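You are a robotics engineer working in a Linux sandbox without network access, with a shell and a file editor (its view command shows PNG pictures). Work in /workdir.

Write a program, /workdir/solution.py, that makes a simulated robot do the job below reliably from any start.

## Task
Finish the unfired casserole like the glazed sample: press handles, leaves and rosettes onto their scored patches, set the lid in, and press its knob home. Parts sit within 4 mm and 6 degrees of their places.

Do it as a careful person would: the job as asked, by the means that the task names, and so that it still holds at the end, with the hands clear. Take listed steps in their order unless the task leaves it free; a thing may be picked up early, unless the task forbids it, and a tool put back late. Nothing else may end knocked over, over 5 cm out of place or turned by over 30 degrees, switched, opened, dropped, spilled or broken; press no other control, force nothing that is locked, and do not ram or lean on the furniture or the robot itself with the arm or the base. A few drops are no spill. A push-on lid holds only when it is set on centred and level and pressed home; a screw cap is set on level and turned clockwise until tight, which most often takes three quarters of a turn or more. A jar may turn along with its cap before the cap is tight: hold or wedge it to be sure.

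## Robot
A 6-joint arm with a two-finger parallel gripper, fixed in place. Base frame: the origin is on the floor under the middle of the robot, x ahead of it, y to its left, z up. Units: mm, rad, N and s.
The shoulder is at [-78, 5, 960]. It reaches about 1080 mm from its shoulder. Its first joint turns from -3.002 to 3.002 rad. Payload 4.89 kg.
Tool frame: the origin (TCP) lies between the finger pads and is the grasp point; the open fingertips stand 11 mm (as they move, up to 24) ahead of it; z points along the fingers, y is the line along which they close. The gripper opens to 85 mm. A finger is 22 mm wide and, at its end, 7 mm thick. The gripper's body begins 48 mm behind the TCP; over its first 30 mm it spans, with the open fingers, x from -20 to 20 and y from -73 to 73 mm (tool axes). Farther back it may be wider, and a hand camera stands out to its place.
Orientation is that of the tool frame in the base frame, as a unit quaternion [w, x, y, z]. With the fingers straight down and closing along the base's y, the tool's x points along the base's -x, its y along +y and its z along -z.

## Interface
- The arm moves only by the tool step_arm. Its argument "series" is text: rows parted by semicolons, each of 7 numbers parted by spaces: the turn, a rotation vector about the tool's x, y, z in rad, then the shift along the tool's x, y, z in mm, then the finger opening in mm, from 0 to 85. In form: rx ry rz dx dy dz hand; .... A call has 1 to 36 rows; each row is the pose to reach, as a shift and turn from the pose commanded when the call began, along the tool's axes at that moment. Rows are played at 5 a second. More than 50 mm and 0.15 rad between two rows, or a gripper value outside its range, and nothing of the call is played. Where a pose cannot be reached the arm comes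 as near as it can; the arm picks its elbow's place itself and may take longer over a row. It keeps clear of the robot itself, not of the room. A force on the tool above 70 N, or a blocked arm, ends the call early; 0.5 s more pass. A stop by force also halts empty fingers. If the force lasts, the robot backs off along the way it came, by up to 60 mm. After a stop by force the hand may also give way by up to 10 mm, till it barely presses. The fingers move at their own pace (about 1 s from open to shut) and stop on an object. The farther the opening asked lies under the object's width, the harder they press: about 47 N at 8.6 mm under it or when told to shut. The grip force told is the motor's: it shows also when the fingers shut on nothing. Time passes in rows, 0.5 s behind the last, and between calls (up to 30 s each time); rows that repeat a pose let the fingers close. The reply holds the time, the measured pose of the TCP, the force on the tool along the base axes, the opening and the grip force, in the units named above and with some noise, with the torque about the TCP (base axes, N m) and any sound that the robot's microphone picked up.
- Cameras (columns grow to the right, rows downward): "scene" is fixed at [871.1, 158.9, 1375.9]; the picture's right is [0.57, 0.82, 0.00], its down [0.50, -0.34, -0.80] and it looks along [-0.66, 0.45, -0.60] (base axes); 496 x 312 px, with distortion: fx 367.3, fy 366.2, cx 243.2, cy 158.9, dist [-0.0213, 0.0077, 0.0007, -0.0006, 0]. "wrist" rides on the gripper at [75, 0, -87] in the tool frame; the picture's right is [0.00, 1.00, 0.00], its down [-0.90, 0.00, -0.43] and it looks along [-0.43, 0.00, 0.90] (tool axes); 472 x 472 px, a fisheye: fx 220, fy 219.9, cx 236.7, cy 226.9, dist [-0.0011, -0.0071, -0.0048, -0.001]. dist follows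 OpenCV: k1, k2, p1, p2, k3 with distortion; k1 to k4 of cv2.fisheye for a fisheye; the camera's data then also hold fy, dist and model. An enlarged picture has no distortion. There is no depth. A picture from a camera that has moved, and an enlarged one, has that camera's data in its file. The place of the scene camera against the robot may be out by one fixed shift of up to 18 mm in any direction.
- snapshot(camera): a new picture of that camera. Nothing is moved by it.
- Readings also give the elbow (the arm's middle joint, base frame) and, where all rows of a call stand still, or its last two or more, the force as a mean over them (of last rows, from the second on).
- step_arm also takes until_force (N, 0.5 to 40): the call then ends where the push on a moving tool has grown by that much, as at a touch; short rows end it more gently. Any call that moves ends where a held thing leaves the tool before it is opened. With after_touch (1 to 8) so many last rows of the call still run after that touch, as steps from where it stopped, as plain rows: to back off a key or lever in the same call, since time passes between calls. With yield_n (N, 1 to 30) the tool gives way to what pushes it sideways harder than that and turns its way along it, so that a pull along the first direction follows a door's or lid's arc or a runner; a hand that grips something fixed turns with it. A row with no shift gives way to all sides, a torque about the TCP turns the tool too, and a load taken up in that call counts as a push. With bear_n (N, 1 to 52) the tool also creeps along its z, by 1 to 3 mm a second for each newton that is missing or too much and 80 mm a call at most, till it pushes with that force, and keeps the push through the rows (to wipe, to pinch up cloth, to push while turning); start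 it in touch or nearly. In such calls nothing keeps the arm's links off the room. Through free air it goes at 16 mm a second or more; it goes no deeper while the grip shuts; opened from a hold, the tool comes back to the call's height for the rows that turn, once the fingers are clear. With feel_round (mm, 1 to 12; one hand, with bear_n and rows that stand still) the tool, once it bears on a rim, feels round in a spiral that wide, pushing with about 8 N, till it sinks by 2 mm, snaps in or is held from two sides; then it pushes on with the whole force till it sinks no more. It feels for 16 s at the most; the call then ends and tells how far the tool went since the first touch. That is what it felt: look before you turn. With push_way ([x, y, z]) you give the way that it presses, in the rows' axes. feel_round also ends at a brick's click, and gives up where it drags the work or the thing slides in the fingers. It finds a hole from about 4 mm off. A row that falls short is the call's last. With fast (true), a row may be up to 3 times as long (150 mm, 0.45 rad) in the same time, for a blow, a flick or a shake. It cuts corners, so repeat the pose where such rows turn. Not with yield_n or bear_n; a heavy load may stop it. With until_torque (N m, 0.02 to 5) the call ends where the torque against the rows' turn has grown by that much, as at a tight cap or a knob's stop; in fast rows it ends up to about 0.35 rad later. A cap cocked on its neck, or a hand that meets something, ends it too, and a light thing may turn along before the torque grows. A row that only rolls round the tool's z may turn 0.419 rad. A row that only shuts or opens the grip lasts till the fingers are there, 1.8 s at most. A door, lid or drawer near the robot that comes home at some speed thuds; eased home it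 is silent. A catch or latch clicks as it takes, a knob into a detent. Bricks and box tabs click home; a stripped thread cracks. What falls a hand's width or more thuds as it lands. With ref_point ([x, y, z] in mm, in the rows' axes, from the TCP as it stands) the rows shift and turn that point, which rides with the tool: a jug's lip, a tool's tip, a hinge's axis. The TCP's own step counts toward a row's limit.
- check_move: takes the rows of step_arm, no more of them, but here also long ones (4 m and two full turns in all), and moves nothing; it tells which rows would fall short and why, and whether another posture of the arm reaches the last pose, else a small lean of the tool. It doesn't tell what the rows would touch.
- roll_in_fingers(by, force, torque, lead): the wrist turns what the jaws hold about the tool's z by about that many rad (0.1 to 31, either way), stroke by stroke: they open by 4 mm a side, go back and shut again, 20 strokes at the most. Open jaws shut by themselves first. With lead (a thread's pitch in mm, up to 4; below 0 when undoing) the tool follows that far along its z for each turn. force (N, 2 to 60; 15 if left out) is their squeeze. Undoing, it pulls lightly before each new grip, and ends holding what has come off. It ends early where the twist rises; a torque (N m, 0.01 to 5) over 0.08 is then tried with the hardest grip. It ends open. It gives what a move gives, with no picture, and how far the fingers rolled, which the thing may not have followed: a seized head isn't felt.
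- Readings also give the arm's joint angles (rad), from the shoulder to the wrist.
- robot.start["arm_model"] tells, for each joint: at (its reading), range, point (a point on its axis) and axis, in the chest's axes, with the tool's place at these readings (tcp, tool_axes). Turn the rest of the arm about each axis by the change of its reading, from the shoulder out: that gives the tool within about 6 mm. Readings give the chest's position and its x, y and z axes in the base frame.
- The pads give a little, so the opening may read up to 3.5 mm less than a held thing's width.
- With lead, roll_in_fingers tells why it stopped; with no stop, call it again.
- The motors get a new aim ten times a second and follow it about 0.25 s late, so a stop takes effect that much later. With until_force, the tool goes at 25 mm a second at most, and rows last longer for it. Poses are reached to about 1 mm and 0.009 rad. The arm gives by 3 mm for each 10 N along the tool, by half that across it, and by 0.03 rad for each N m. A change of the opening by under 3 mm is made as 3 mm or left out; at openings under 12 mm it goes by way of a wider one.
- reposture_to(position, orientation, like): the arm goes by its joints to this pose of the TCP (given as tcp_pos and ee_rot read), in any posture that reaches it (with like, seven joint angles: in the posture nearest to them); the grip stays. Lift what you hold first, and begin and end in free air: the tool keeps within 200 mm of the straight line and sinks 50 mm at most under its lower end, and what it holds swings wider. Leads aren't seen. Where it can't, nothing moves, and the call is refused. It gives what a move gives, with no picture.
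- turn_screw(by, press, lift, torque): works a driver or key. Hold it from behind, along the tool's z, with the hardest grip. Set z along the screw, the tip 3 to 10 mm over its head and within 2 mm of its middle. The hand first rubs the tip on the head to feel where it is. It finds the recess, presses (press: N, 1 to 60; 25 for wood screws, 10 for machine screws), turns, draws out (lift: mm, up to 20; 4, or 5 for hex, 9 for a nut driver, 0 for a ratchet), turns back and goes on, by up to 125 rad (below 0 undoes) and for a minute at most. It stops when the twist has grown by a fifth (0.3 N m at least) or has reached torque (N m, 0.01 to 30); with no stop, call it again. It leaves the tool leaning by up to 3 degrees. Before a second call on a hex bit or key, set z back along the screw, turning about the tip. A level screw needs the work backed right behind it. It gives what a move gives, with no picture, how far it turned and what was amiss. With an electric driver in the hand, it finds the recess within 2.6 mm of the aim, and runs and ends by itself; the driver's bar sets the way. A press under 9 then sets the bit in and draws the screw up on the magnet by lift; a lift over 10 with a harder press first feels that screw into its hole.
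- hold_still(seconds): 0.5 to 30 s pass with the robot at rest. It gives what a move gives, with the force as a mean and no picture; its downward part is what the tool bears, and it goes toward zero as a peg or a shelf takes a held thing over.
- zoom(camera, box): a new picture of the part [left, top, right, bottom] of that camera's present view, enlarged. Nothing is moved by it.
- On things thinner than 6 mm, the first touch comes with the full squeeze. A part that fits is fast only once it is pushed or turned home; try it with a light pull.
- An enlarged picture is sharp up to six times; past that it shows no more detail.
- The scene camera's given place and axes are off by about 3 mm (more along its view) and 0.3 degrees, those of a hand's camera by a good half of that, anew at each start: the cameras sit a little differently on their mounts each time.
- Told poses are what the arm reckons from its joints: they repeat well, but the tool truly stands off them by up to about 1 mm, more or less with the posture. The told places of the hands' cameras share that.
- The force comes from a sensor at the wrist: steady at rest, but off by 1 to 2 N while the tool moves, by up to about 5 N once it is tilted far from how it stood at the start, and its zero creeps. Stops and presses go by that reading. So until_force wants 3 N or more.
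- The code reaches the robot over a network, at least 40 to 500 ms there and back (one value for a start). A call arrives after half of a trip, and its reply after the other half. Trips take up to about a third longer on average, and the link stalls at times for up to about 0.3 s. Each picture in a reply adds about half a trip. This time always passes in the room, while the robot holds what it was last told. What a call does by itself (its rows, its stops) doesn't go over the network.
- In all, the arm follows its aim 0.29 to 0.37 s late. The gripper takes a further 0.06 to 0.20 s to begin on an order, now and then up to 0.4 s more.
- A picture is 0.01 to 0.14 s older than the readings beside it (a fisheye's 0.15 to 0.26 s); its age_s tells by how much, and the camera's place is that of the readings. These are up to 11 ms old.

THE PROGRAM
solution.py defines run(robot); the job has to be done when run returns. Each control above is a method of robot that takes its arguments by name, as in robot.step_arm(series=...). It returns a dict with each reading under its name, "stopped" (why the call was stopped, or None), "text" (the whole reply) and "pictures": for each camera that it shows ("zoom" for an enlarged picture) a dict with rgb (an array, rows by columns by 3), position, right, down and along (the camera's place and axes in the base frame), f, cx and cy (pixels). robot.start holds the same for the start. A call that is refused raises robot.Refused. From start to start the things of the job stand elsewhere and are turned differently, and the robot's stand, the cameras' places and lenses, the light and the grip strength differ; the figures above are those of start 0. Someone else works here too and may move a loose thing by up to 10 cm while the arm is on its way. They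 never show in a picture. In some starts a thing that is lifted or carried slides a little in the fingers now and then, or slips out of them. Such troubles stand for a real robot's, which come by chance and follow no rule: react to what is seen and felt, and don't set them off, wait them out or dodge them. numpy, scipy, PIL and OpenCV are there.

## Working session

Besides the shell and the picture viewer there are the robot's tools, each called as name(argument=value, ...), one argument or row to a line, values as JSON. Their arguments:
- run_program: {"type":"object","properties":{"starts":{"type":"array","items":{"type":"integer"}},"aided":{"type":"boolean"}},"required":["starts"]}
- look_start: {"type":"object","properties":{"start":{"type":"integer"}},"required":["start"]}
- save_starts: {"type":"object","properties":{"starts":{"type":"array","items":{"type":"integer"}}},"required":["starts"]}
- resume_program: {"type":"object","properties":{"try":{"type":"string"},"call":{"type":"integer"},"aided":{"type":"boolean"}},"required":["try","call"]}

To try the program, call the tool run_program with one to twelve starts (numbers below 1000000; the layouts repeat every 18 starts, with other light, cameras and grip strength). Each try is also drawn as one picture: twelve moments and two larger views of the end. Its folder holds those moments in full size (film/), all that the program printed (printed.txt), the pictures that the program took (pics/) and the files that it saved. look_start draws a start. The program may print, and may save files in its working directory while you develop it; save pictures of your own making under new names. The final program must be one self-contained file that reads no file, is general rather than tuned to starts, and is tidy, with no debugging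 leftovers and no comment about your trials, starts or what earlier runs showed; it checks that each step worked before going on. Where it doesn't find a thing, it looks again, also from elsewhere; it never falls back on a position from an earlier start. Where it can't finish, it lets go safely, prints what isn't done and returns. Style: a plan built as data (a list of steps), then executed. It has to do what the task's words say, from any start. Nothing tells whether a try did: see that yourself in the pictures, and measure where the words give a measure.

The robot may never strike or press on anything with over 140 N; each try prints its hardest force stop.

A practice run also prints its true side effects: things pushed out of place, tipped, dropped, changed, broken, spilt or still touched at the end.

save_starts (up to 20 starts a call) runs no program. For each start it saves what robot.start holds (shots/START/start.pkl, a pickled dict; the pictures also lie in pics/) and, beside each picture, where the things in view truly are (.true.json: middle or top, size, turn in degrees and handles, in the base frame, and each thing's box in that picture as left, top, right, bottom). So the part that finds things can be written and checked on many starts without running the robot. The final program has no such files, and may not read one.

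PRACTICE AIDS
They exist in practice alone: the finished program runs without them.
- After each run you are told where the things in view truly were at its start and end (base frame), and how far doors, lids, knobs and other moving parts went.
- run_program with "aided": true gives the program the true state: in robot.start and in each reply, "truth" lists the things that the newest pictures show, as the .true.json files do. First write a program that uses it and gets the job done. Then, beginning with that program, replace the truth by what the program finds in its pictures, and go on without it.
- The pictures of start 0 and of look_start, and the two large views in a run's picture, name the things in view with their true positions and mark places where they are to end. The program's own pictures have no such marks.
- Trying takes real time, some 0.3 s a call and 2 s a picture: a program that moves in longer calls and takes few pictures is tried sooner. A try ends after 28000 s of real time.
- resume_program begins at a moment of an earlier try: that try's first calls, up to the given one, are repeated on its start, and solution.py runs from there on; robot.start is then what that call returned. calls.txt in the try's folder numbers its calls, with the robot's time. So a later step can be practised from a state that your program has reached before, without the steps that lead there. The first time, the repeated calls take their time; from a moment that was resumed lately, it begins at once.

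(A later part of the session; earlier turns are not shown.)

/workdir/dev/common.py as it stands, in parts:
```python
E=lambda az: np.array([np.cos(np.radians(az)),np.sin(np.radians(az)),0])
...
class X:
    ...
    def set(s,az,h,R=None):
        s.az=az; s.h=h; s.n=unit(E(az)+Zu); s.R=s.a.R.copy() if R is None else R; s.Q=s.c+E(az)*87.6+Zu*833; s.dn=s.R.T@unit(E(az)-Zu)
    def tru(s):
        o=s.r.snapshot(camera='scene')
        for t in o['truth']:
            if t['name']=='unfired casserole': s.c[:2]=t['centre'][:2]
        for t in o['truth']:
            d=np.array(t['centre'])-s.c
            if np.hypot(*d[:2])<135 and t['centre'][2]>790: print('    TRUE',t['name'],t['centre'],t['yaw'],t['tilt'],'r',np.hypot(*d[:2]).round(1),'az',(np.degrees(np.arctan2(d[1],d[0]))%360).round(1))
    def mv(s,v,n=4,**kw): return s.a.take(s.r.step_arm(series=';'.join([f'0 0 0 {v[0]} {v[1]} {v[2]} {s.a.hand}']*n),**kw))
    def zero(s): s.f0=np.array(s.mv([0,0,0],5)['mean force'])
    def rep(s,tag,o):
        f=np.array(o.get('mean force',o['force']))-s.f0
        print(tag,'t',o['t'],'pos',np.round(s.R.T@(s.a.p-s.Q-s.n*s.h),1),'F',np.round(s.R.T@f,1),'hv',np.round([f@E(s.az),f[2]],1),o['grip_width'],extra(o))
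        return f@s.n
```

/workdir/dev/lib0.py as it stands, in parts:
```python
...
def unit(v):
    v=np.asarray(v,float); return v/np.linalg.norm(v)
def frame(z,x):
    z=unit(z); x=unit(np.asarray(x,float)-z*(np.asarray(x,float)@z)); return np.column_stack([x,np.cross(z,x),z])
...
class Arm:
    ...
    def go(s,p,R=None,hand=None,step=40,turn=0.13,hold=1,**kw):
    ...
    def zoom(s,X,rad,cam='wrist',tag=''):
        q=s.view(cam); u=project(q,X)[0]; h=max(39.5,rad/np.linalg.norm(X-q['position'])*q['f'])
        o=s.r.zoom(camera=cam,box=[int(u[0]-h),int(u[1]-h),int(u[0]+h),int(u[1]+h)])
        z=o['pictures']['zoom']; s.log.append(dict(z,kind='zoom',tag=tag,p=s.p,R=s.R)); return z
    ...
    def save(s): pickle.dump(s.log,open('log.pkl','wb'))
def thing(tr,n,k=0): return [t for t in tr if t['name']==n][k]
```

resume_program(
  try="runs/008_start8",
  call=50,
  aided=true,
)

```text
start 8: the program ran to its end; ended at 96 s after 6 calls; force stops 0; side effects: none; picture: runs/012_start8/film.png
truly, at the start (base frame, mm): loop handle middle [489.0, 575.0, 780.0], turned 44.0 degrees; loop handle middle [545.0, 518.0, 780.0], turned 44.0 degrees; clay leaf middle [432.0, 519.0, 769.0], turned -46.0 degrees; clay leaf middle [488.0, 462.0, 769.0], turned -46.0 degrees; clay rosette middle [375.0, 463.0, 769.0], turned -46.0 degrees; clay rosette middle [431.0, 406.0, 769.0], turned -46.0 degrees; knobless lid middle [152.0, 845.0, 757.0], turned -50.0 degrees; clay knob middle [105.0, 686.0, 754.0], turned -137.0 degrees; slate slab middle [460.0, 491.0, 752.0], turned -46.0 degrees; unfired casserole middle [315.0, 675.0, 803.0], turned -45.0 degrees
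truly, at the end (base frame, mm): loop handle middle [408.0, 589.0, 747.0], turned 63.0 degrees; loop handle middle [545.0, 518.0, 780.0], turned 44.0 degrees; clay leaf middle [338.0, 563.0, 744.0], turned -151.0 degrees; clay leaf middle [488.0, 462.0, 769.0], turned -46.0 degrees; clay rosette middle [375.0, 463.0, 769.0], turned -46.0 degrees; clay rosette middle [431.0, 406.0, 769.0], turned -46.0 degrees; knobless lid middle [152.0, 845.0, 757.0], turned -50.0 degrees; clay knob middle [105.0, 686.0, 754.0], turned -137.0 degrees; slate slab middle [460.0, 491.0, 752.0], turned -46.0 degrees; unfired casserole middle [315.0, 681.0, 803.0], turned -45.0 degrees; red tape gun middle [633.0, 342.0, 769.0], turned 55.0 degrees; glazed sample middle [456.0, 986.0, 929.0], turned -45.0 degrees; sample plinth middle [456.0, 986.0, 795.0], turned -45.0 degrees
go [391.9 605.1 852.8] err [ 5.  -5.1  7.1] rot [0. 0. 0.] F [-0.6, -0.7, 0.3] w 11.3 37.2 stop stopped in row 16: the force on the tool changed by as much as was asked; the commanded pose now lies on the row's line, as far along as the tool got []
touch t 89.5 pos [ 0.1  0.  -0. ] F [ 0.5  0.3 -0. ] hv [-0.2  0.2] 11.3 
push t 91.1 pos [0.1 0.2 0.8] F [ 1.4  1.8 -8.9] hv [5.  7.6] 11.3 
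open t 93.8 pos [ 0.6 -0.   0.9] F [ 0.  -0.1  0.6] hv [-0.3 -0.5] 25.7 
go [416.9 580.1 888.2] err [-1.3  2.1 -3.3] rot [0. 0. 0.] F [-0.4, -0.3, 0.1] w 25.7 0.1 stop None []
    TRUE unfired casserole [315.0, 681.0, 803.0] -45.0 0 r 0.0 az 0.0
```

```bash
cd /workdir; cat > dev/e10.py <<'EOF'
def run(robot):
    tr=robot.start['truth']
    x=X(robot,thing(tr,'unfired casserole')['centre'][:2],0,0); a=x.a
    for name,k,az,h,w,D in (('loop handle',0,315,38,12,7),('clay leaf',0,279,28,17,6),('clay leaf',1,171,28,17,6),('clay rosette',0,243,27.5,24,5),('clay rosette',1,207,27.5,24,5),('loop handle',1,135,38,12,5)):
        print('=====',name,k,az)
        t=thing(tr,name,k); P=np.array(t['centre'],float); P[2]=765+h
        R=frame(-Zu,E(t['yaw']+180))
        a.go([*a.p[:2],930]); a.go([*P[:2],930],R,hand=w+20); a.go(P+[0,0,40])
        t2=thing(robot.snapshot(camera='scene')['truth'],name,k)
        if t2['centre']!=t['centre']:
            print('MOVED',t,t2); t=t2; P[:2]=t['centre'][:2]; R=frame(-Zu,E(t['yaw']+180)); a.go(P+[0,0,40],R)
        a.go(P,step=10)
        a.hand=0; x.mv([0,0,0],6)
        a.go(P+[0,0,30],step=15)
        n=unit(E(az)+Zu); tg=E(az+90); tg=tg*np.sign(tg@R[:,0]); R2=frame(-n,tg)
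        if 'ros' in name: R2=frame(-n,-Zu)
        x.set(az,h,R2); Q=x.Q
        a.go([*P[:2],930]); a.go(Q+n*(h+40)+Zu*60,R2); a.go(Q+n*(h+30)); a.go(Q+n*(h+6),step=20); x.zero()
        x.rep('touch',a.go(Q+n*(h-3),step=0.5,until_force=2))
        d=np.array([0,0,1.])+0.2*x.dn
        x.rep('push',x.mv(d*D,5)); x.tru()
        a.hand=w+12; x.rep('open',x.mv([0,0,0],5))
        a.go(Q+n*(h+35),step=10); a.zoom(Q,40,tag='after'); x.tru(); a.go(a.p+Zu*50)
    robot.hold_still(seconds=10); x.tru()
    a.save()
EOF
cat dev/lib0.py dev/common.py dev/e10.py > solution.py
```

```text
(no output)
```

run_program(
  starts=[16,13],
  aided=true,
)

```text
start 16: the program ran to its end; ended at 208 s after 122 calls; force stops 0; side effects: cas rosette1 on the floor; picture: runs/013_start16/film.png
truly, at the start (base frame, mm): loop handle middle [410.0, 578.0, 780.0], turned 45.0 degrees; loop handle middle [467.0, 521.0, 780.0], turned 45.0 degrees; clay leaf middle [354.0, 521.0, 769.0], turned -45.0 degrees; clay leaf middle [410.0, 465.0, 769.0], turned -45.0 degrees; clay rosette middle [297.0, 465.0, 769.0], turned -45.0 degrees; clay rosette middle [353.0, 408.0, 769.0], turned -45.0 degrees; knobless lid middle [76.0, 831.0, 757.0], turned -4.0 degrees; clay knob middle [58.0, 649.0, 754.0], turned -123.0 degrees; slate slab middle [382.0, 493.0, 752.0], turned -45.0 degrees; red tape gun middle [562.0, 342.0, 769.0], turned 55.0 degrees; unfired casserole middle [244.0, 675.0, 803.0], turned -45.0 degrees
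truly, at the end (base frame, mm): loop handle middle [325.0, 598.0, 751.0], turned 45.0 degrees; loop handle middle [173.0, 749.0, 842.0], turned 45.0 degrees; clay leaf middle [245.0, 509.0, 748.0], turned 154.0 degrees; clay leaf middle [125.0, 679.0, 750.0], turned -161.0 degrees; clay rosette middle [202.0, 599.0, 836.0], turned 62.0 degrees; knobless lid middle [76.0, 831.0, 757.0], turned -4.0 degrees; clay knob middle [58.0, 649.0, 754.0], turned -123.0 degrees; unfired casserole middle [244.0, 679.0, 803.0], turned -45.0 degrees; yellow witness cone middle [-58.0, 890.0, 774.0], turned -45.0 degrees; pink witness cone middle [-83.0, 864.0, 774.0], turned -45.0 degrees; dark cone rack middle [-85.0, 863.0, 748.0], turned 45.0 degrees; white witness cone middle [-109.0, 839.0, 774.0], turned -45.0 degrees; glazed sample middle [385.0, 986.0, 929.0], turned -45.0 degrees; little red pot middle [16.0, 1030.0, 769.0], turned -45.0 degrees; sample plinth middle [385.0, 986.0, 795.0], turned -45.0 degrees; little red lid middle [-110.0, 965.0, 753.0], turned -45.0 degrees
truly, parts that move: brown carton left wall turns from 90 (shut) to 0 (open) degrees: 2 at the start, 2 to 2 on the way, 2 at the end; brown carton left top flap turns from 90 (shut) to 0 (open) degrees: 0 at the start, 0 to 0 on the way, 0 at the end
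ay rosette [202.0, 599.0, 836.0] 63.0 46 r 89.9 az 242.9
    TRUE unfired casserole [243.0, 679.0, 803.0] -45.0 0 r 0.0 az 0.0
go [129.9 618.4 922.9] err [-0.1  0.2  0.6] rot [0. 0. 0.] F [1.2, -0.4, -1.8] w 36.0 0.1 stop None []
===== loop handle 1 135
go [129.8 618.6 930. ] err [ 0.   0.  -0.7] rot [ 0.07 -0.11  0.09] F [1.3, -0.5, -2.1] w 36.0 0.0 stop None []
go [467. 521. 930.] err [0.  0.9 0.3] rot [-0.17 -0.19 -0.13] F [-0.2, 0.1, -0.4] w 32.0 0.1 stop None []
go [467. 521. 843.] err [0.2 0.3 0.2] rot [0. 0. 0.] F [0.3, 0.1, 0.2] w 32.0 0.1 stop None []
go [467. 521. 803.] err [-0.3 -0.3  0. ] rot [0. 0. 0.] F [0.1, 0.3, 0.5] w 32.0 0.0 stop None []
go [467. 521. 833.] err [ 0.2  0.1 -0.1] rot [0. 0. 0.] F [-0.1, 0.1, -0.3] w 11.2 51.0 stop None []
go [467. 521. 930.] err [-0.4 -0.3  0.2] rot [0. 0. 0.] F [0.2, 0.0, -0.5] w 11.2 50.8 stop None []
go [142.1 779.9 948.2] err [ 12.9 -11.2  -2.3] rot [-1.86  0.03 -0.15] F [2.5, -2.5, -1.1] w 11.2 51.0 stop None []
go [147.1 774.9 881.1] err [ 0.2 -0.6 -0.2] rot [-0.04  0.1  -0.04] F [2.1, -2.6, -0.3] w 11.2 50.6 stop None []
go [159.1 762.9 864.1] err [0.5 0.2 0.3] rot [ 0.04 -0.1   0.04] F [1.8, -2.5, -0.6] w 11.2 51.0 stop None []
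go [163.6 758.4 857.7] err [-0.8  2.   1.8] rot [0. 0. 0.] F [2.2, -2.3, -0.8] w 11.2 51.4 stop stopped in row 16: the force on the tool changed by as much as was asked; the commanded pose now lies on the row's line, as far along as the tool got []
touch t 189.1 pos [-0.8  0.1  0.4] F [-0.5  0.2  0.2] hv [-0.  -0.2] 11.2 
push t 190.8 pos [-0.   1.4  3.1] F [-0.2  1.  -6.5] hv [5.3 3.9] 11.2 
    TRUE loop handle [173.0, 749.0, 842.0] 45.0 46 r 99.7 az 135.4
    TRUE clay rosette [202.0, 599.0, 836.0] 62.0 46 r 90.4 az 242.3
    TRUE unfired casserole [244.0, 679.0, 803.0] -45.0 0 r 0.0 az 0.0
open t 193.6 pos [0.1 1.5 2.9] F [-0.4  0.1 -0.5] hv [0.4 0.2] 23.6 
go [144.6 777.4 884.6] err [ 1.3 -0.7 -1.3] rot [0. 0. 0.] F [2.6, -2.6, -0.9] w 23.6 0.1 stop None []
    TRUE loop handle [173.0, 749.0, 842.0] 45.0 46 r 99.7 az 135.4
    TRUE clay rosette [202.0, 599.0, 836.0] 62.0 46 r 90.4 az 242.3
    TRUE unfired casserole [244.0, 679.0, 803.0] -45.0 0 r 0.0 az 0.0
go [145.9 776.7 933.3] err [-0.1 -1.6 -9.2] rot [-0.25 -0.1  -0.02] F [2.1, -2.7, -1.1] w 23.6 0.1 stop None []
    TRUE loop handle [173.0, 749.0, 842.0] 45.0 46 r 99.7 az 135.4
    TRUE clay rosette [202.0, 599.0, 836.0] 62.0 46 r 90.4 az 242.3
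    TRUE unfired casserole [244.0, 679.0, 803.0] -45.0 0 r 0.0 az 0.0

start 13: the program ran to its end; ended at 209 s after 122 calls; force stops 0; side effects: none; picture: runs/013_start13/film.png
truly, at the start (base frame, mm): loop handle middle [444.0, 605.0, 780.0], turned 45.0 degrees; loop handle middle [500.0, 548.0, 780.0], turned 45.0 degrees; clay leaf middle [387.0, 548.0, 769.0], turned -45.0 degrees; clay leaf middle [444.0, 491.0, 769.0], turned -45.0 degrees; clay rosette middle [331.0, 491.0, 769.0], turned -45.0 degrees; clay rosette middle [387.0, 435.0, 769.0], turned -45.0 degrees; knobless lid middle [164.0, 916.0, 757.0], turned 65.0 degrees; clay knob middle [57.0, 639.0, 754.0], turned -125.0 degrees; slate slab middle [416.0, 520.0, 752.0], turned -45.0 degrees; unfired casserole middle [244.0, 675.0, 803.0], turned -45.0 degrees; red tape gun middle [562.0, 342.0, 769.0], turned 55.0 degrees
truly, at the end (base frame, mm): loop handle middle [357.0, 565.0, 772.0], turned 53.0 degrees; loop handle middle [166.0, 794.0, 747.0], turned 83.0 degrees; clay leaf middle [233.0, 486.0, 744.0], turned 150.0 degrees; clay leaf middle [87.0, 708.0, 744.0], turned -124.0 degrees; clay rosette middle [202.0, 597.0, 836.0], turned 64.0 degrees; clay rosette middle [163.0, 636.0, 836.0], turned 27.0 degrees; knobless lid middle [164.0, 916.0, 757.0], turned 65.0 degrees; clay knob middle [56.0, 638.0, 754.0], turned -123.0 degrees; unfired casserole middle [243.0, 677.0, 803.0], turned -45.0 degrees; glazed sample middle [385.0, 986.0, 929.0], turned -45.0 degrees; little red pot middle [16.0, 1030.0, 769.0], turned -45.0 degrees; sample plinth middle [385.0, 986.0, 795.0], turned -45.0 degrees; slate slab middle [416.0, 520.0, 752.0],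 turned -45.0 degrees
truly, parts that move: brown carton left top flap turns from 90 (shut) to 0 (open) degrees: 0 at the start, 0 to 0 on the way, 0 at the end; brown carton left wall turns from 90 (shut) to 0 (open) degrees: 2 at the start, 2 to 2 on the way, 2 at the end; brown carton left bottom flap turns from 90 (shut) to 0 (open) degrees: 0 at the start, 0 to 0 on the way, 0 at the end; brown carton front top flap turns from 90 (shut) to 0 (open) degrees: 0 at the start, 0 to 0 on the way, 0 at the end; brown carton front bottom flap turns from 90 (shut) to 0 (open) degrees: 0 at the start, 0 to 0 on the way, 0 at the end
7.1
    TRUE unfired casserole [244.0, 677.0, 803.0] -45.0 0 r 0.0 az 0.0
go [128.7 616.7 923.5] err [ 0.  -0.2 -0.2] rot [0. 0. 0.] F [0.8, 0.2, 0.9] w 36.4 0.0 stop None []
===== loop handle 1 135
go [128.7 616.5 930. ] err [ 0.2  0.3 -0.6] rot [-0.1  -0.02  0.04] F [0.4, 0.4, 1.0] w 36.4 0.0 stop None []
go [500. 548. 930.] err [ 0.2 -0.9 -0.4] rot [0.11 0.04 0.23] F [-0.2, 0.2, 0.7] w 32.4 0.1 stop None []
go [500. 548. 843.] err [-0.2  0.4  0.7] rot [-0.09  0.21 -0.  ] F [-0.3, 0.3, 0.5] w 31.9 0.0 stop None []
go [500. 548. 803.] err [-0.1 -0.1 -0.4] rot [0. 0. 0.] F [0.2, 0.1, 0.5] w 32.4 0.1 stop None []
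go [500. 548. 833.] err [-0.4 -0.1 -0.1] rot [0. 0. 0.] F [0.1, -0.3, 0.0] w 11.2 48.6 stop None []
go [500. 548. 930.] err [-0.6 -0.3  0.6] rot [0. 0. 0.] F [0.1, -0.1, -0.3] w 11.2 48.8 stop None []
go [143.1 777.9 948.2] err [12.2 -9.1 -2.2] rot [-1.41 -0.27 -0.  ] F [0.9, 0.2, 1.2] w 11.2 48.8 stop None []
go [148.1 772.9 881.1] err [ 0.2 -0.2  0.3] rot [0. 0. 0.] F [0.4, 0.3, 1.0] w 11.2 48.9 stop None []
go [160.1 760.9 864.1] err [ 0.3 -0.  -0.3] rot [0. 0. 0.] F [0.4, 0.5, 1.3] w 11.2 49.2 stop None []
go [164.6 756.4 857.7] err [-1.6  1.5  2.1] rot [ 0.08  0.   -0.11] F [0.3, 0.6, 1.3] w 11.2 48.8 stop stopped in row 15: the force on the tool changed by as much as was asked; the commanded pose now lies on the row's line, as far along as the tool got []
touch t 190.2 pos [0.1 0.1 0. ] F [-0.   0.1  0.1] hv [ 0.  -0.1] 11.2 
push t 191.9 pos [0.4 1.2 0.1] F [-0.6  0.6 -9. ] hv [6.8 5.9] 11.2 
    TRUE loop handle [174.0, 748.0, 843.0] 45.0 46 r 99.0 az 134.2
    TRUE clay rosette [202.0, 597.0, 836.0] 64.0 46 r 89.9 az 242.9
    TRUE clay rosette [163.0, 636.0, 836.0] 27.0 46 r 89.9 az 207.1
    TRUE unfired casserole [243.0, 677.0, 803.0] -45.0 0 r 0.0 az 0.0
open t 194.7 pos [ 0.4  1.4 -0.1] F [0.2 0.  0.5] hv [-0.4 -0.4] 23.6 
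go [145.6 775.4 884.6] err [ 3.4 -2.1 -3.4] rot [0. 0. 0.] F [0.8, 0.1, 0.8] w 23.6 0.0 stop None []
    TRUE clay rosette [202.0, 597.0, 836.0] 64.0 46 r 89.9 az 242.9
    TRUE clay rosette [163.0, 636.0, 836.0] 27.0 46 r 89.9 az 207.1
    TRUE unfired casserole [243.0, 677.0, 803.0] -45.0 0 r 0.0 az 0.0
go [149.  773.3 931.2] err [-0.6 -0.6 -0.1] rot [-0.11 -0.16 -0.  ] F [0.7, 0.3, 1.3] w 23.6 0.0 stop None []
    TRUE clay rosette [202.0, 597.0, 836.0] 64.0 46 r 89.9 az 242.9
    TRUE clay rosette [163.0, 636.0, 836.0] 27.0 46 r 89.9 az 207.1
    TRUE unfired casserole [243.0, 677.0, 803.0] -45.0 0 r 0.0 az 0.0
```

```bash
cd /workdir; for d in $(ls -d runs/* | tail -2); do echo $d; grep -v "^go" $d/printed.txt | cut -c1-150 ; done
```

```text
runs/013_start13
===== loop handle 0 315
touch t 23.4 pos [ 0.1 -0.7 -0.5] F [ 0.4 -0.5 -0.9] hv [1.  0.3] 11.2 
push t 25.1 pos [-0.3 -0.2  1.3] F [  2.3   2.6 -12.9] hv [ 7.3 11. ] 11.2 
    TRUE loop handle [313.0, 606.0, 843.0] 45.0 46 r 98.3 az 314.6
    TRUE unfired casserole [244.0, 676.0, 803.0] -45.0 0 r 0.0 az 0.0
open t 27.9 pos [-0.4 -0.3  1.9] F [-0.   0.1 -0.5] hv [0.3 0.4] 23.6 
    TRUE unfired casserole [244.0, 676.0, 803.0] -45.0 0 r 0.0 az 0.0
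===== clay leaf 0 279
touch t 56.2 pos [-0.2  0.2 -0.7] F [ 0.1  0.3 -0.1] hv [-0.1  0.2] 16.8 
push t 58.0 pos [-0.4  0.6  1. ] F [  0.6   1.6 -12.9] hv [ 8.  10.3] 16.8 
    TRUE clay leaf [259.0, 588.0, 836.0] 9.0 46 r 89.3 az 279.7
    TRUE unfired casserole [244.0, 676.0, 803.0] -45.0 0 r 0.0 az 0.0
open t 60.8 pos [-0.4  0.   1.1] F [ 0.3 -2.  -0.2] hv [ 1.6 -1.3] 29.2 
    TRUE unfired casserole [244.0, 677.0, 803.0] -45.0 0 r 0.0 az 0.0
===== clay leaf 1 171
touch t 90.6 pos [-0.1 -0.7 -0.4] F [-0.4 -0.6 -0.7] hv [0.9 0.1] 16.8 
push t 92.4 pos [ 0.3 -2.8  3.3] F [-0.2  0.5 -6. ] hv [3.9 4.6] 17.2 
    TRUE clay leaf [153.0, 693.0, 831.0] -94.0 45 r 92.4 az 170.0
    TRUE unfired casserole [244.0, 677.0, 802.0] -45.0 1 r 0.0 az 0.0
open t 95.0 pos [-0.1 -2.6  3. ] F [-0.1  0.  -1.8] hv [1.3 1.3] 28.8 
    TRUE unfired casserole [244.0, 677.0, 803.0] -45.0 0 r 0.0 az 0.0
===== clay rosette 0 243
touch t 124.2 pos [-0.1  0.3 -0.2] F [-0.1  0.1 -0.3] hv [0.1 0.2] 24.0 
push t 126.0 pos [0.  0.1 0.9] F [ -2.    0.7 -10.3] hv [5.9 8.7] 24.0 
    TRUE clay rosette [202.0, 596.0, 836.0] 64.0 46 r 90.4 az 242.3
    TRUE unfired casserole [244.0, 676.0, 803.0] -45.0 0 r 0.0 az 0.0
open t 128.5 pos [0.1 0.2 1.2] F [-0.1 -0.1 -0.2] hv [0.  0.2] 36.0 
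    TRUE clay rosette [202.0, 596.0, 836.0] 64.0 46 r 90.4 az 242.3
    TRUE unfired casserole [244.0, 676.0, 803.0] -45.0 0 r 0.0 az 0.0
===== clay rosette 1 207
touch t 157.6 pos [-0.2  0.2 -0.7] F [ 0.2  0.1 -0.2] hv [0.3 0. ] 24.0 
push t 159.3 pos [-0.5  0.5 -0.3] F [ -0.7  -0.8 -10.4] hv [6.9 7.8] 24.0 
    TRUE clay rosette [203.0, 596.0, 836.0] 64.0 46 r 90.8 az 243.2
    TRUE clay rosette [164.0, 636.0, 836.0] 27.0 46 r 89.9 az 207.1
    TRUE unfired casserole [244.0, 677.0, 803.0] -45.0 0 r 0.0 az 0.0
open t 162.1 pos [-0.4  0.5 -0.4] F [-0.  -0.1 -0. ] hv [-0.  0.] 36.0 
    TRUE clay rosette [203.0, 596.0, 836.0] 64.0 46 r 90.8 az 243.2
    TRUE clay rosette [164.0, 636.0, 836.0] 27.0 46 r 89.9 az 207.1
    TRUE unfired casserole [244.0, 677.0, 803.0] -45.0 0 r 0.0 az 0.0
===== loop handle 1 135
touch t 190.2 pos [0.1 0.1 0. ] F [-0.   0.1  0.1] hv [ 0.  -0.1] 11.2 
push t 191.9 pos [0.4 1.2 0.1] F [-0.6  0.6 -9. ] hv [6.8 5.9] 11.2 
    TRUE loop handle [174.0, 748.0, 843.0] 45.0 46 r 99.0 az 134.2
    TRUE clay rosette [202.0, 597.0, 836.0] 64.0 46 r 89.9 az 242.9
    TRUE clay rosette [163.0, 636.0, 836.0] 27.0 46 r 89.9 az 207.1
    TRUE unfired casserole [243.0, 677.0, 803.0] -45.0 0 r 0.0 az 0.0
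open t 194.7 pos [ 0.4  1.4 -0.1] F [0.2 0.  0.5] hv [-0.4 -0.4] 23.6 
    TRUE clay rosette [202.0, 597.0, 836.0] 64.0 46 r 89.9 az 242.9
    TRUE clay rosette [163.0, 636.0, 836.0] 27.0 46 r 89.9 az 207.1
    TRUE unfired casserole [243.0, 677.0, 803.0] -45.0 0 r 0.0 az 0.0
    TRUE clay rosette [202.0, 597.0, 836.0] 64.0 46 r 89.9 az 242.9
    TRUE clay rosette [163.0, 636.0, 836.0] 27.0 46 r 89.9 az 207.1
    TRUE unfired casserole [243.0, 677.0, 803.0] -45.0 0 r 0.0 az 0.0
runs/013_start16
===== loop handle 0 315
touch t 24.0 pos [ 0.  -0.2 -0.3] F [-0.3 -0.   0. ] hv [ 0. -0.] 11.2 
push t 25.7 pos [-0.5 -0.6  1.9] F [  2.5   2.8 -12.5] hv [ 6.8 10.8] 11.2 
    TRUE loop handle [314.0, 606.0, 843.0] 45.0 46 r 99.0 az 315.0
    TRUE unfired casserole [244.0, 676.0, 803.0] -45.0 0 r 0.0 az 0.0
open t 28.6 pos [-0.4 -0.7  2.5] F [-0.1 -0.1 -0.3] hv [0.3 0.2] 23.6 
    TRUE unfired casserole [244.0, 676.0, 803.0] -45.0 0 r 0.0 az 0.0
===== clay leaf 0 279
touch t 56.6 pos [-0.2  0.2 -1.4] F [-0.  -0.  -0.5] hv [0.3 0.3] 16.7 
push t 58.4 pos [-0.9 -0.6  0.4] F [  0.9   1.5 -11.1] hv [6.8 8.9] 16.7 
    TRUE clay leaf [259.0, 588.0, 835.0] 9.0 46 r 91.2 az 279.5
    TRUE unfired casserole [244.0, 678.0, 803.0] -45.0 0 r 0.0 az 0.0
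open t 61.0 pos [-1.3 -0.3  1.1] F [ 0.2 -1.   0.2] hv [ 0.5 -0.8] 29.2 
    TRUE unfired casserole [244.0, 678.0, 803.0] -45.0 0 r 0.0 az 0.0
===== clay leaf 1 171
touch t 88.5 pos [-0.2 -0.6 -0.1] F [ 0.  -0.4 -0.3] hv [ 0.5 -0.1] 16.7 
push t 90.3 pos [-0.1 -0.6 -0.4] F [ -3.2   1.3 -12.8] hv [8.1 9.9] 16.7 
    TRUE clay leaf [152.0, 693.0, 835.0] -92.0 40 r 93.2 az 170.7
    TRUE unfired casserole [244.0, 678.0, 803.0] -45.0 0 r 0.0 az 0.0
open t 93.5 pos [-0.1 -1.4 -0.8] F [ 0.  -2.1 -0.5] hv [ 1.8 -1.2] 29.2 
    TRUE unfired casserole [243.0, 678.0, 803.0] -45.0 0 r 0.0 az 0.0
===== clay rosette 0 243
touch t 122.3 pos [ 0.1 -0.3 -0. ] F [0.1 0.3 0.5] hv [-0.3 -0.4] 23.9 
push t 124.0 pos [-0.8  0.3  0.4] F [ -0.6  -0.8 -11.2] hv [7.5 8.3] 23.9 
    TRUE clay rosette [202.0, 599.0, 836.0] 63.0 46 r 90.4 az 242.3
    TRUE unfired casserole [244.0, 679.0, 803.0] -45.0 0 r 0.0 az 0.0
open t 126.8 pos [-0.8  0.3  0.3] F [ 0.  -0.1  0.3] hv [-0.2 -0.2] 36.0 
    TRUE clay rosette [202.0, 599.0, 836.0] 63.0 46 r 89.5 az 242.0
    TRUE unfired casserole [244.0, 678.0, 803.0] -45.0 0 r 0.0 az 0.0
===== clay rosette 1 207
touch t 156.6 pos [0.5 0.2 0.6] F [ 0.1  0.1 -0.3] hv [0.2 0.1] 23.9 
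push t 158.3 pos [0.4 0.5 0.7] F [ -0.6  -1.1 -12.2] hv [8.2 9. ] 23.9 
    TRUE clay rosette [202.0, 599.0, 836.0] 63.0 46 r 90.4 az 242.3
    TRUE clay rosette [163.0, 638.0, 836.0] 26.0 46 r 90.8 az 206.8
    TRUE unfired casserole [244.0, 679.0, 803.0] -45.0 0 r 0.0 az 0.0
open t 160.9 pos [0.4 0.5 0.5] F [-0.2 -0.2 -0.5] hv [0.2 0.5] 36.0 heard: thud, thud
    TRUE clay rosette [202.0, 599.0, 836.0] 63.0 46 r 89.9 az 242.9
    TRUE unfired casserole [243.0, 679.0, 803.0] -45.0 0 r 0.0 az 0.0
===== loop handle 1 135
touch t 189.1 pos [-0.8  0.1  0.4] F [-0.5  0.2  0.2] hv [-0.  -0.2] 11.2 
push t 190.8 pos [-0.   1.4  3.1] F [-0.2  1.  -6.5] hv [5.3 3.9] 11.2 
    TRUE loop handle [173.0, 749.0, 842.0] 45.0 46 r 99.7 az 135.4
    TRUE clay rosette [202.0, 599.0, 836.0] 62.0 46 r 90.4 az 242.3
    TRUE unfired casserole [244.0, 679.0, 803.0] -45.0 0 r 0.0 az 0.0
open t 193.6 pos [0.1 1.5 2.9] F [-0.4  0.1 -0.5] hv [0.4 0.2] 23.6 
    TRUE loop handle [173.0, 749.0, 842.0] 45.0 46 r 99.7 az 135.4
    TRUE clay rosette [202.0, 599.0, 836.0] 62.0 46 r 90.4 az 242.3
    TRUE unfired casserole [244.0, 679.0, 803.0] -45.0 0 r 0.0 az 0.0
    TRUE loop handle [173.0, 749.0, 842.0] 45.0 46 r 99.7 az 135.4
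    TRUE clay rosette [202.0, 599.0, 836.0] 62.0 46 r 90.4 az 242.3
    TRUE unfired casserole [244.0, 679.0, 803.0] -45.0 0 r 0.0 az 0.0
```

```bash
cd /workdir; cat dev/lib0.py dev/common.py dev/e10.py; ls runs; ls runs/013_start16 runs/013_start16/pics | head -80
```

```text
import numpy as np, cv2, pickle
from scipy.spatial.transform import Rotation as Rot
def unit(v):
    v=np.asarray(v,float); return v/np.linalg.norm(v)
def frame(z,x):
    z=unit(z); x=unit(np.asarray(x,float)-z*(np.asarray(x,float)@z)); return np.column_stack([x,np.cross(z,x),z])
def project(p,X):
    d=np.atleast_2d(X)-p['position']
    c=np.stack([d@p['right'],d@p['down'],d@p['along']],-1)
    if p.get('model')=='fisheye':
        r=np.hypot(c[:,0],c[:,1])+1e-9; th=np.arctan2(r,c[:,2]); k=p['dist']
        td=th*(1+k[0]*th**2+k[1]*th**4+k[2]*th**6+k[3]*th**8)
        xy=c[:,:2]*(td/r)[:,None]
    else:
        xy=c[:,:2]/c[:,2:]
        if 'dist' in p:
            k=p['dist']; x,y=xy.T; r2=x*x+y*y; s=1+k[0]*r2+k[1]*r2**2+k[4]*r2**3
            xy=np.stack([x*s+2*k[2]*x*y+k[3]*(r2+2*x*x), y*s+k[2]*(r2+2*y*y)+2*k[3]*x*y],-1)
    return xy*[p['f'],p.get('fy',p['f'])]+[p['cx'],p['cy']]
CAM_P=np.array([75.,0,-87]); CAM_R=np.array([[0,1,0],[-0.9017,0,-0.4324],[-0.4324,0,0.9017]]).T
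class Arm:
    def __init__(s,robot):
        s.r=robot; s.take(robot.start); s.hand=85.; s.log=[]; s.truth={}
    def take(s,o):
        if 'tcp_pos' in o:
            s.o=o; s.p=np.array(o['tcp_pos'],float); w,x,y,z=o['ee_rot']; s.R=Rot.from_quat([x,y,z,w]).as_matrix()
        return o
    def rows(s,poses):
        out=[]
        for p,R,h in poses:
            out.append(' '.join(f'{v:.4f}' for v in [*Rot.from_matrix(s.R.T@R).as_rotvec(),*(s.R.T@(p-s.p)),h]))
        return ';'.join(out)
    def go(s,p,R=None,hand=None,step=40,turn=0.13,hold=1,**kw):
        if R is None: R=s.R
        if hand is not None: s.hand=hand
        p=np.array(p,float)
        while True:
            rv=Rot.from_matrix(s.R.T@R).as_rotvec()
            n=int(max(1,np.ceil(np.linalg.norm(p-s.p)/step),np.ceil(np.linalg.norm(rv)/turn)))
            ps=[(s.p+(p-s.p)*k/n,s.R@Rot.from_rotvec(rv*k/n).as_matrix(),s.hand) for k in range(1,n+1)]
            ps+=[ps[-1]]*hold
            o=s.take(s.r.step_arm(series=s.rows(ps[:36]),**kw))
            if n<=36 or o['stopped']: break
        print('go',np.round(p,1),'err',np.round(s.p-p,1),'rot',np.round(np.degrees(Rot.from_matrix(R.T@s.R).as_rotvec()),2),'F',o['force'],'w',o['grip_width'],o['finger_force'],'stop',o['stopped'],list(o.get('pictures',{})))
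        return o
    def snap(s,cam='wrist'):
        o=s.r.snapshot(camera=cam); q=o['pictures'][cam]; s.log.append(dict(q,kind=cam,p=s.p,R=s.R)); s.last=q; return q
    def zoom(s,X,rad,cam='wrist',tag=''):
        q=s.view(cam); u=project(q,X)[0]; h=max(39.5,rad/np.linalg.norm(X-q['position'])*q['f'])
        o=s.r.zoom(camera=cam,box=[int(u[0]-h),int(u[1]-h),int(u[0]+h),int(u[1]+h)])
        z=o['pictures']['zoom']; s.log.append(dict(z,kind='zoom',tag=tag,p=s.p,R=s.R)); return z
    def view(s,cam):
        q=dict(s.r.start['pictures'][cam])
        if cam=='wrist':
            A=s.R@CAM_R; q.update(position=s.p+s.R@CAM_P,right=A[:,0],down=A[:,1],along=A[:,2])
        return q
    def look(s,C,T,down,**kw):
        z=unit(np.array(T,float)-C); d=unit(np.array(down,float)-z*(np.array(down,float)@z)); A=np.column_stack([np.cross(d,z),d,z])
        R=A@CAM_R.T; return s.go(np.array(C)-R@CAM_P,R,**kw)
    def save(s): pickle.dump(s.log,open('log.pkl','wb'))
def thing(tr,n,k=0): return [t for t in tr if t['name']==n][k]
E=lambda az: np.array([np.cos(np.radians(az)),np.sin(np.radians(az)),0])
Zu=np.array([0,0,1.])
def extra(o): return ' | '.join(l for l in o['text'].split('\n') if not l.startswith(('chest','elbow','joint','ee_rot','t:','tcp','force','mean','wrist','grip','finger','stopped in')))[:150]
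class X:
    def __init__(s,robot,c,az,h):
        s.r=robot; s.a=Arm(robot); s.c=np.array([*c,0.]); s.set(az,h); s.f0=np.zeros(3)
    def set(s,az,h,R=None):
        s.az=az; s.h=h; s.n=unit(E(az)+Zu); s.R=s.a.R.copy() if R is None else R; s.Q=s.c+E(az)*87.6+Zu*833; s.dn=s.R.T@unit(E(az)-Zu)
    def tru(s):
        o=s.r.snapshot(camera='scene')
        for t in o['truth']:
            if t['name']=='unfired casserole': s.c[:2]=t['centre'][:2]
        for t in o['truth']:
            d=np.array(t['centre'])-s.c
            if np.hypot(*d[:2])<135 and t['centre'][2]>790: print('    TRUE',t['name'],t['centre'],t['yaw'],t['tilt'],'r',np.hypot(*d[:2]).round(1),'az',(np.degrees(np.arctan2(d[1],d[0]))%360).round(1))
    def mv(s,v,n=4,**kw): return s.a.take(s.r.step_arm(series=';'.join([f'0 0 0 {v[0]} {v[1]} {v[2]} {s.a.hand}']*n),**kw))
    def zero(s): s.f0=np.array(s.mv([0,0,0],5)['mean force'])
    def rep(s,tag,o):
        f=np.array(o.get('mean force',o['force']))-s.f0
        print(tag,'t',o['t'],'pos',np.round(s.R.T@(s.a.p-s.Q-s.n*s.h),1),'F',np.round(s.R.T@f,1),'hv',np.round([f@E(s.az),f[2]],1),o['grip_width'],extra(o))
        return f@s.n
def run(robot):
    tr=robot.start['truth']
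    x=X(robot,thing(tr,'unfired casserole')['centre'][:2],0,0); a=x.a
    for name,k,az,h,w,D in (('loop handle',0,315,38,12,7),('clay leaf',0,279,28,17,6),('clay leaf',1,171,28,17,6),('clay rosette',0,243,27.5,24,5),('clay rosette',1,207,27.5,24,5),('loop handle',1,135,38,12,5)):
        print('=====',name,k,az)
        t=thing(tr,name,k); P=np.array(t['centre'],float); P[2]=765+h
        R=frame(-Zu,E(t['yaw']+180))
        a.go([*a.p[:2],930]); a.go([*P[:2],930],R,hand=w+20); a.go(P+[0,0,40])
        t2=thing(robot.snapshot(camera='scene')['truth'],name,k)
        if t2['centre']!=t['centre']:
            print('MOVED',t,t2); t=t2; P[:2]=t['centre'][:2]; R=frame(-Zu,E(t['yaw']+180)); a.go(P+[0,0,40],R)
        a.go(P,step=10)
        a.hand=0; x.mv([0,0,0],6)
        a.go(P+[0,0,30],step=15)
        n=unit(E(az)+Zu); tg=E(az+90); tg=tg*np.sign(tg@R[:,0]); R2=frame(-n,tg)
        if 'ros' in name: R2=frame(-n,-Zu)
        x.set(az,h,R2); Q=x.Q
        a.go([*P[:2],930]); a.go(Q+n*(h+40)+Zu*60,R2); a.go(Q+n*(h+30)); a.go(Q+n*(h+6),step=20); x.zero()
        x.rep('touch',a.go(Q+n*(h-3),step=0.5,until_force=2))
        d=np.array([0,0,1.])+0.2*x.dn
        x.rep('push',x.mv(d*D,5)); x.tru()
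        a.hand=w+12; x.rep('open',x.mv([0,0,0],5))
        a.go(Q+n*(h+35),step=10); a.zoom(Q,40,tag='after'); x.tru(); a.go(a.p+Zu*50)
    robot.hold_still(seconds=10); x.tru()
    a.save()
002_start0
003_start17
003_start8
004_start8
005_start8
006_start8
007_start8
008_start8
009_start8
010_start8
011_start8
012_start8
013_start13
013_start16
runs/013_start16:
calls.txt
film
film.png
log.pkl
pics
printed.txt
solution.py

runs/013_start16/pics:
000_scene.json
000_scene.png
000_wrist.json
000_wrist.png
005_scene.json
005_scene.png
019_scene.json
019_scene.png
022_zoom.json
022_zoom.png
023_scene.json
023_scene.png
029_scene.json
029_scene.png
043_scene.json
043_scene.png
046_zoom.json
046_zoom.png
047_scene.json
047_scene.png
053_scene.json
053_scene.png
067_scene.json
067_scene.png
070_zoom.json
070_zoom.png
071_scene.json
071_scene.png
077_scene.json
077_scene.png
091_scene.json
091_scene.png
094_zoom.json
094_zoom.png
095_scene.json
095_scene.png
101_scene.json
101_scene.png
114_scene.json
114_scene.png
117_zoom.json
117_zoom.png
118_scene.json
118_scene.png
123_scene.json
123_scene.png
136_scene.json
136_scene.png
139_zoom.json
139_zoom.png
140_scene.json
140_scene.png
144_scene.json
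144_scene.png
```

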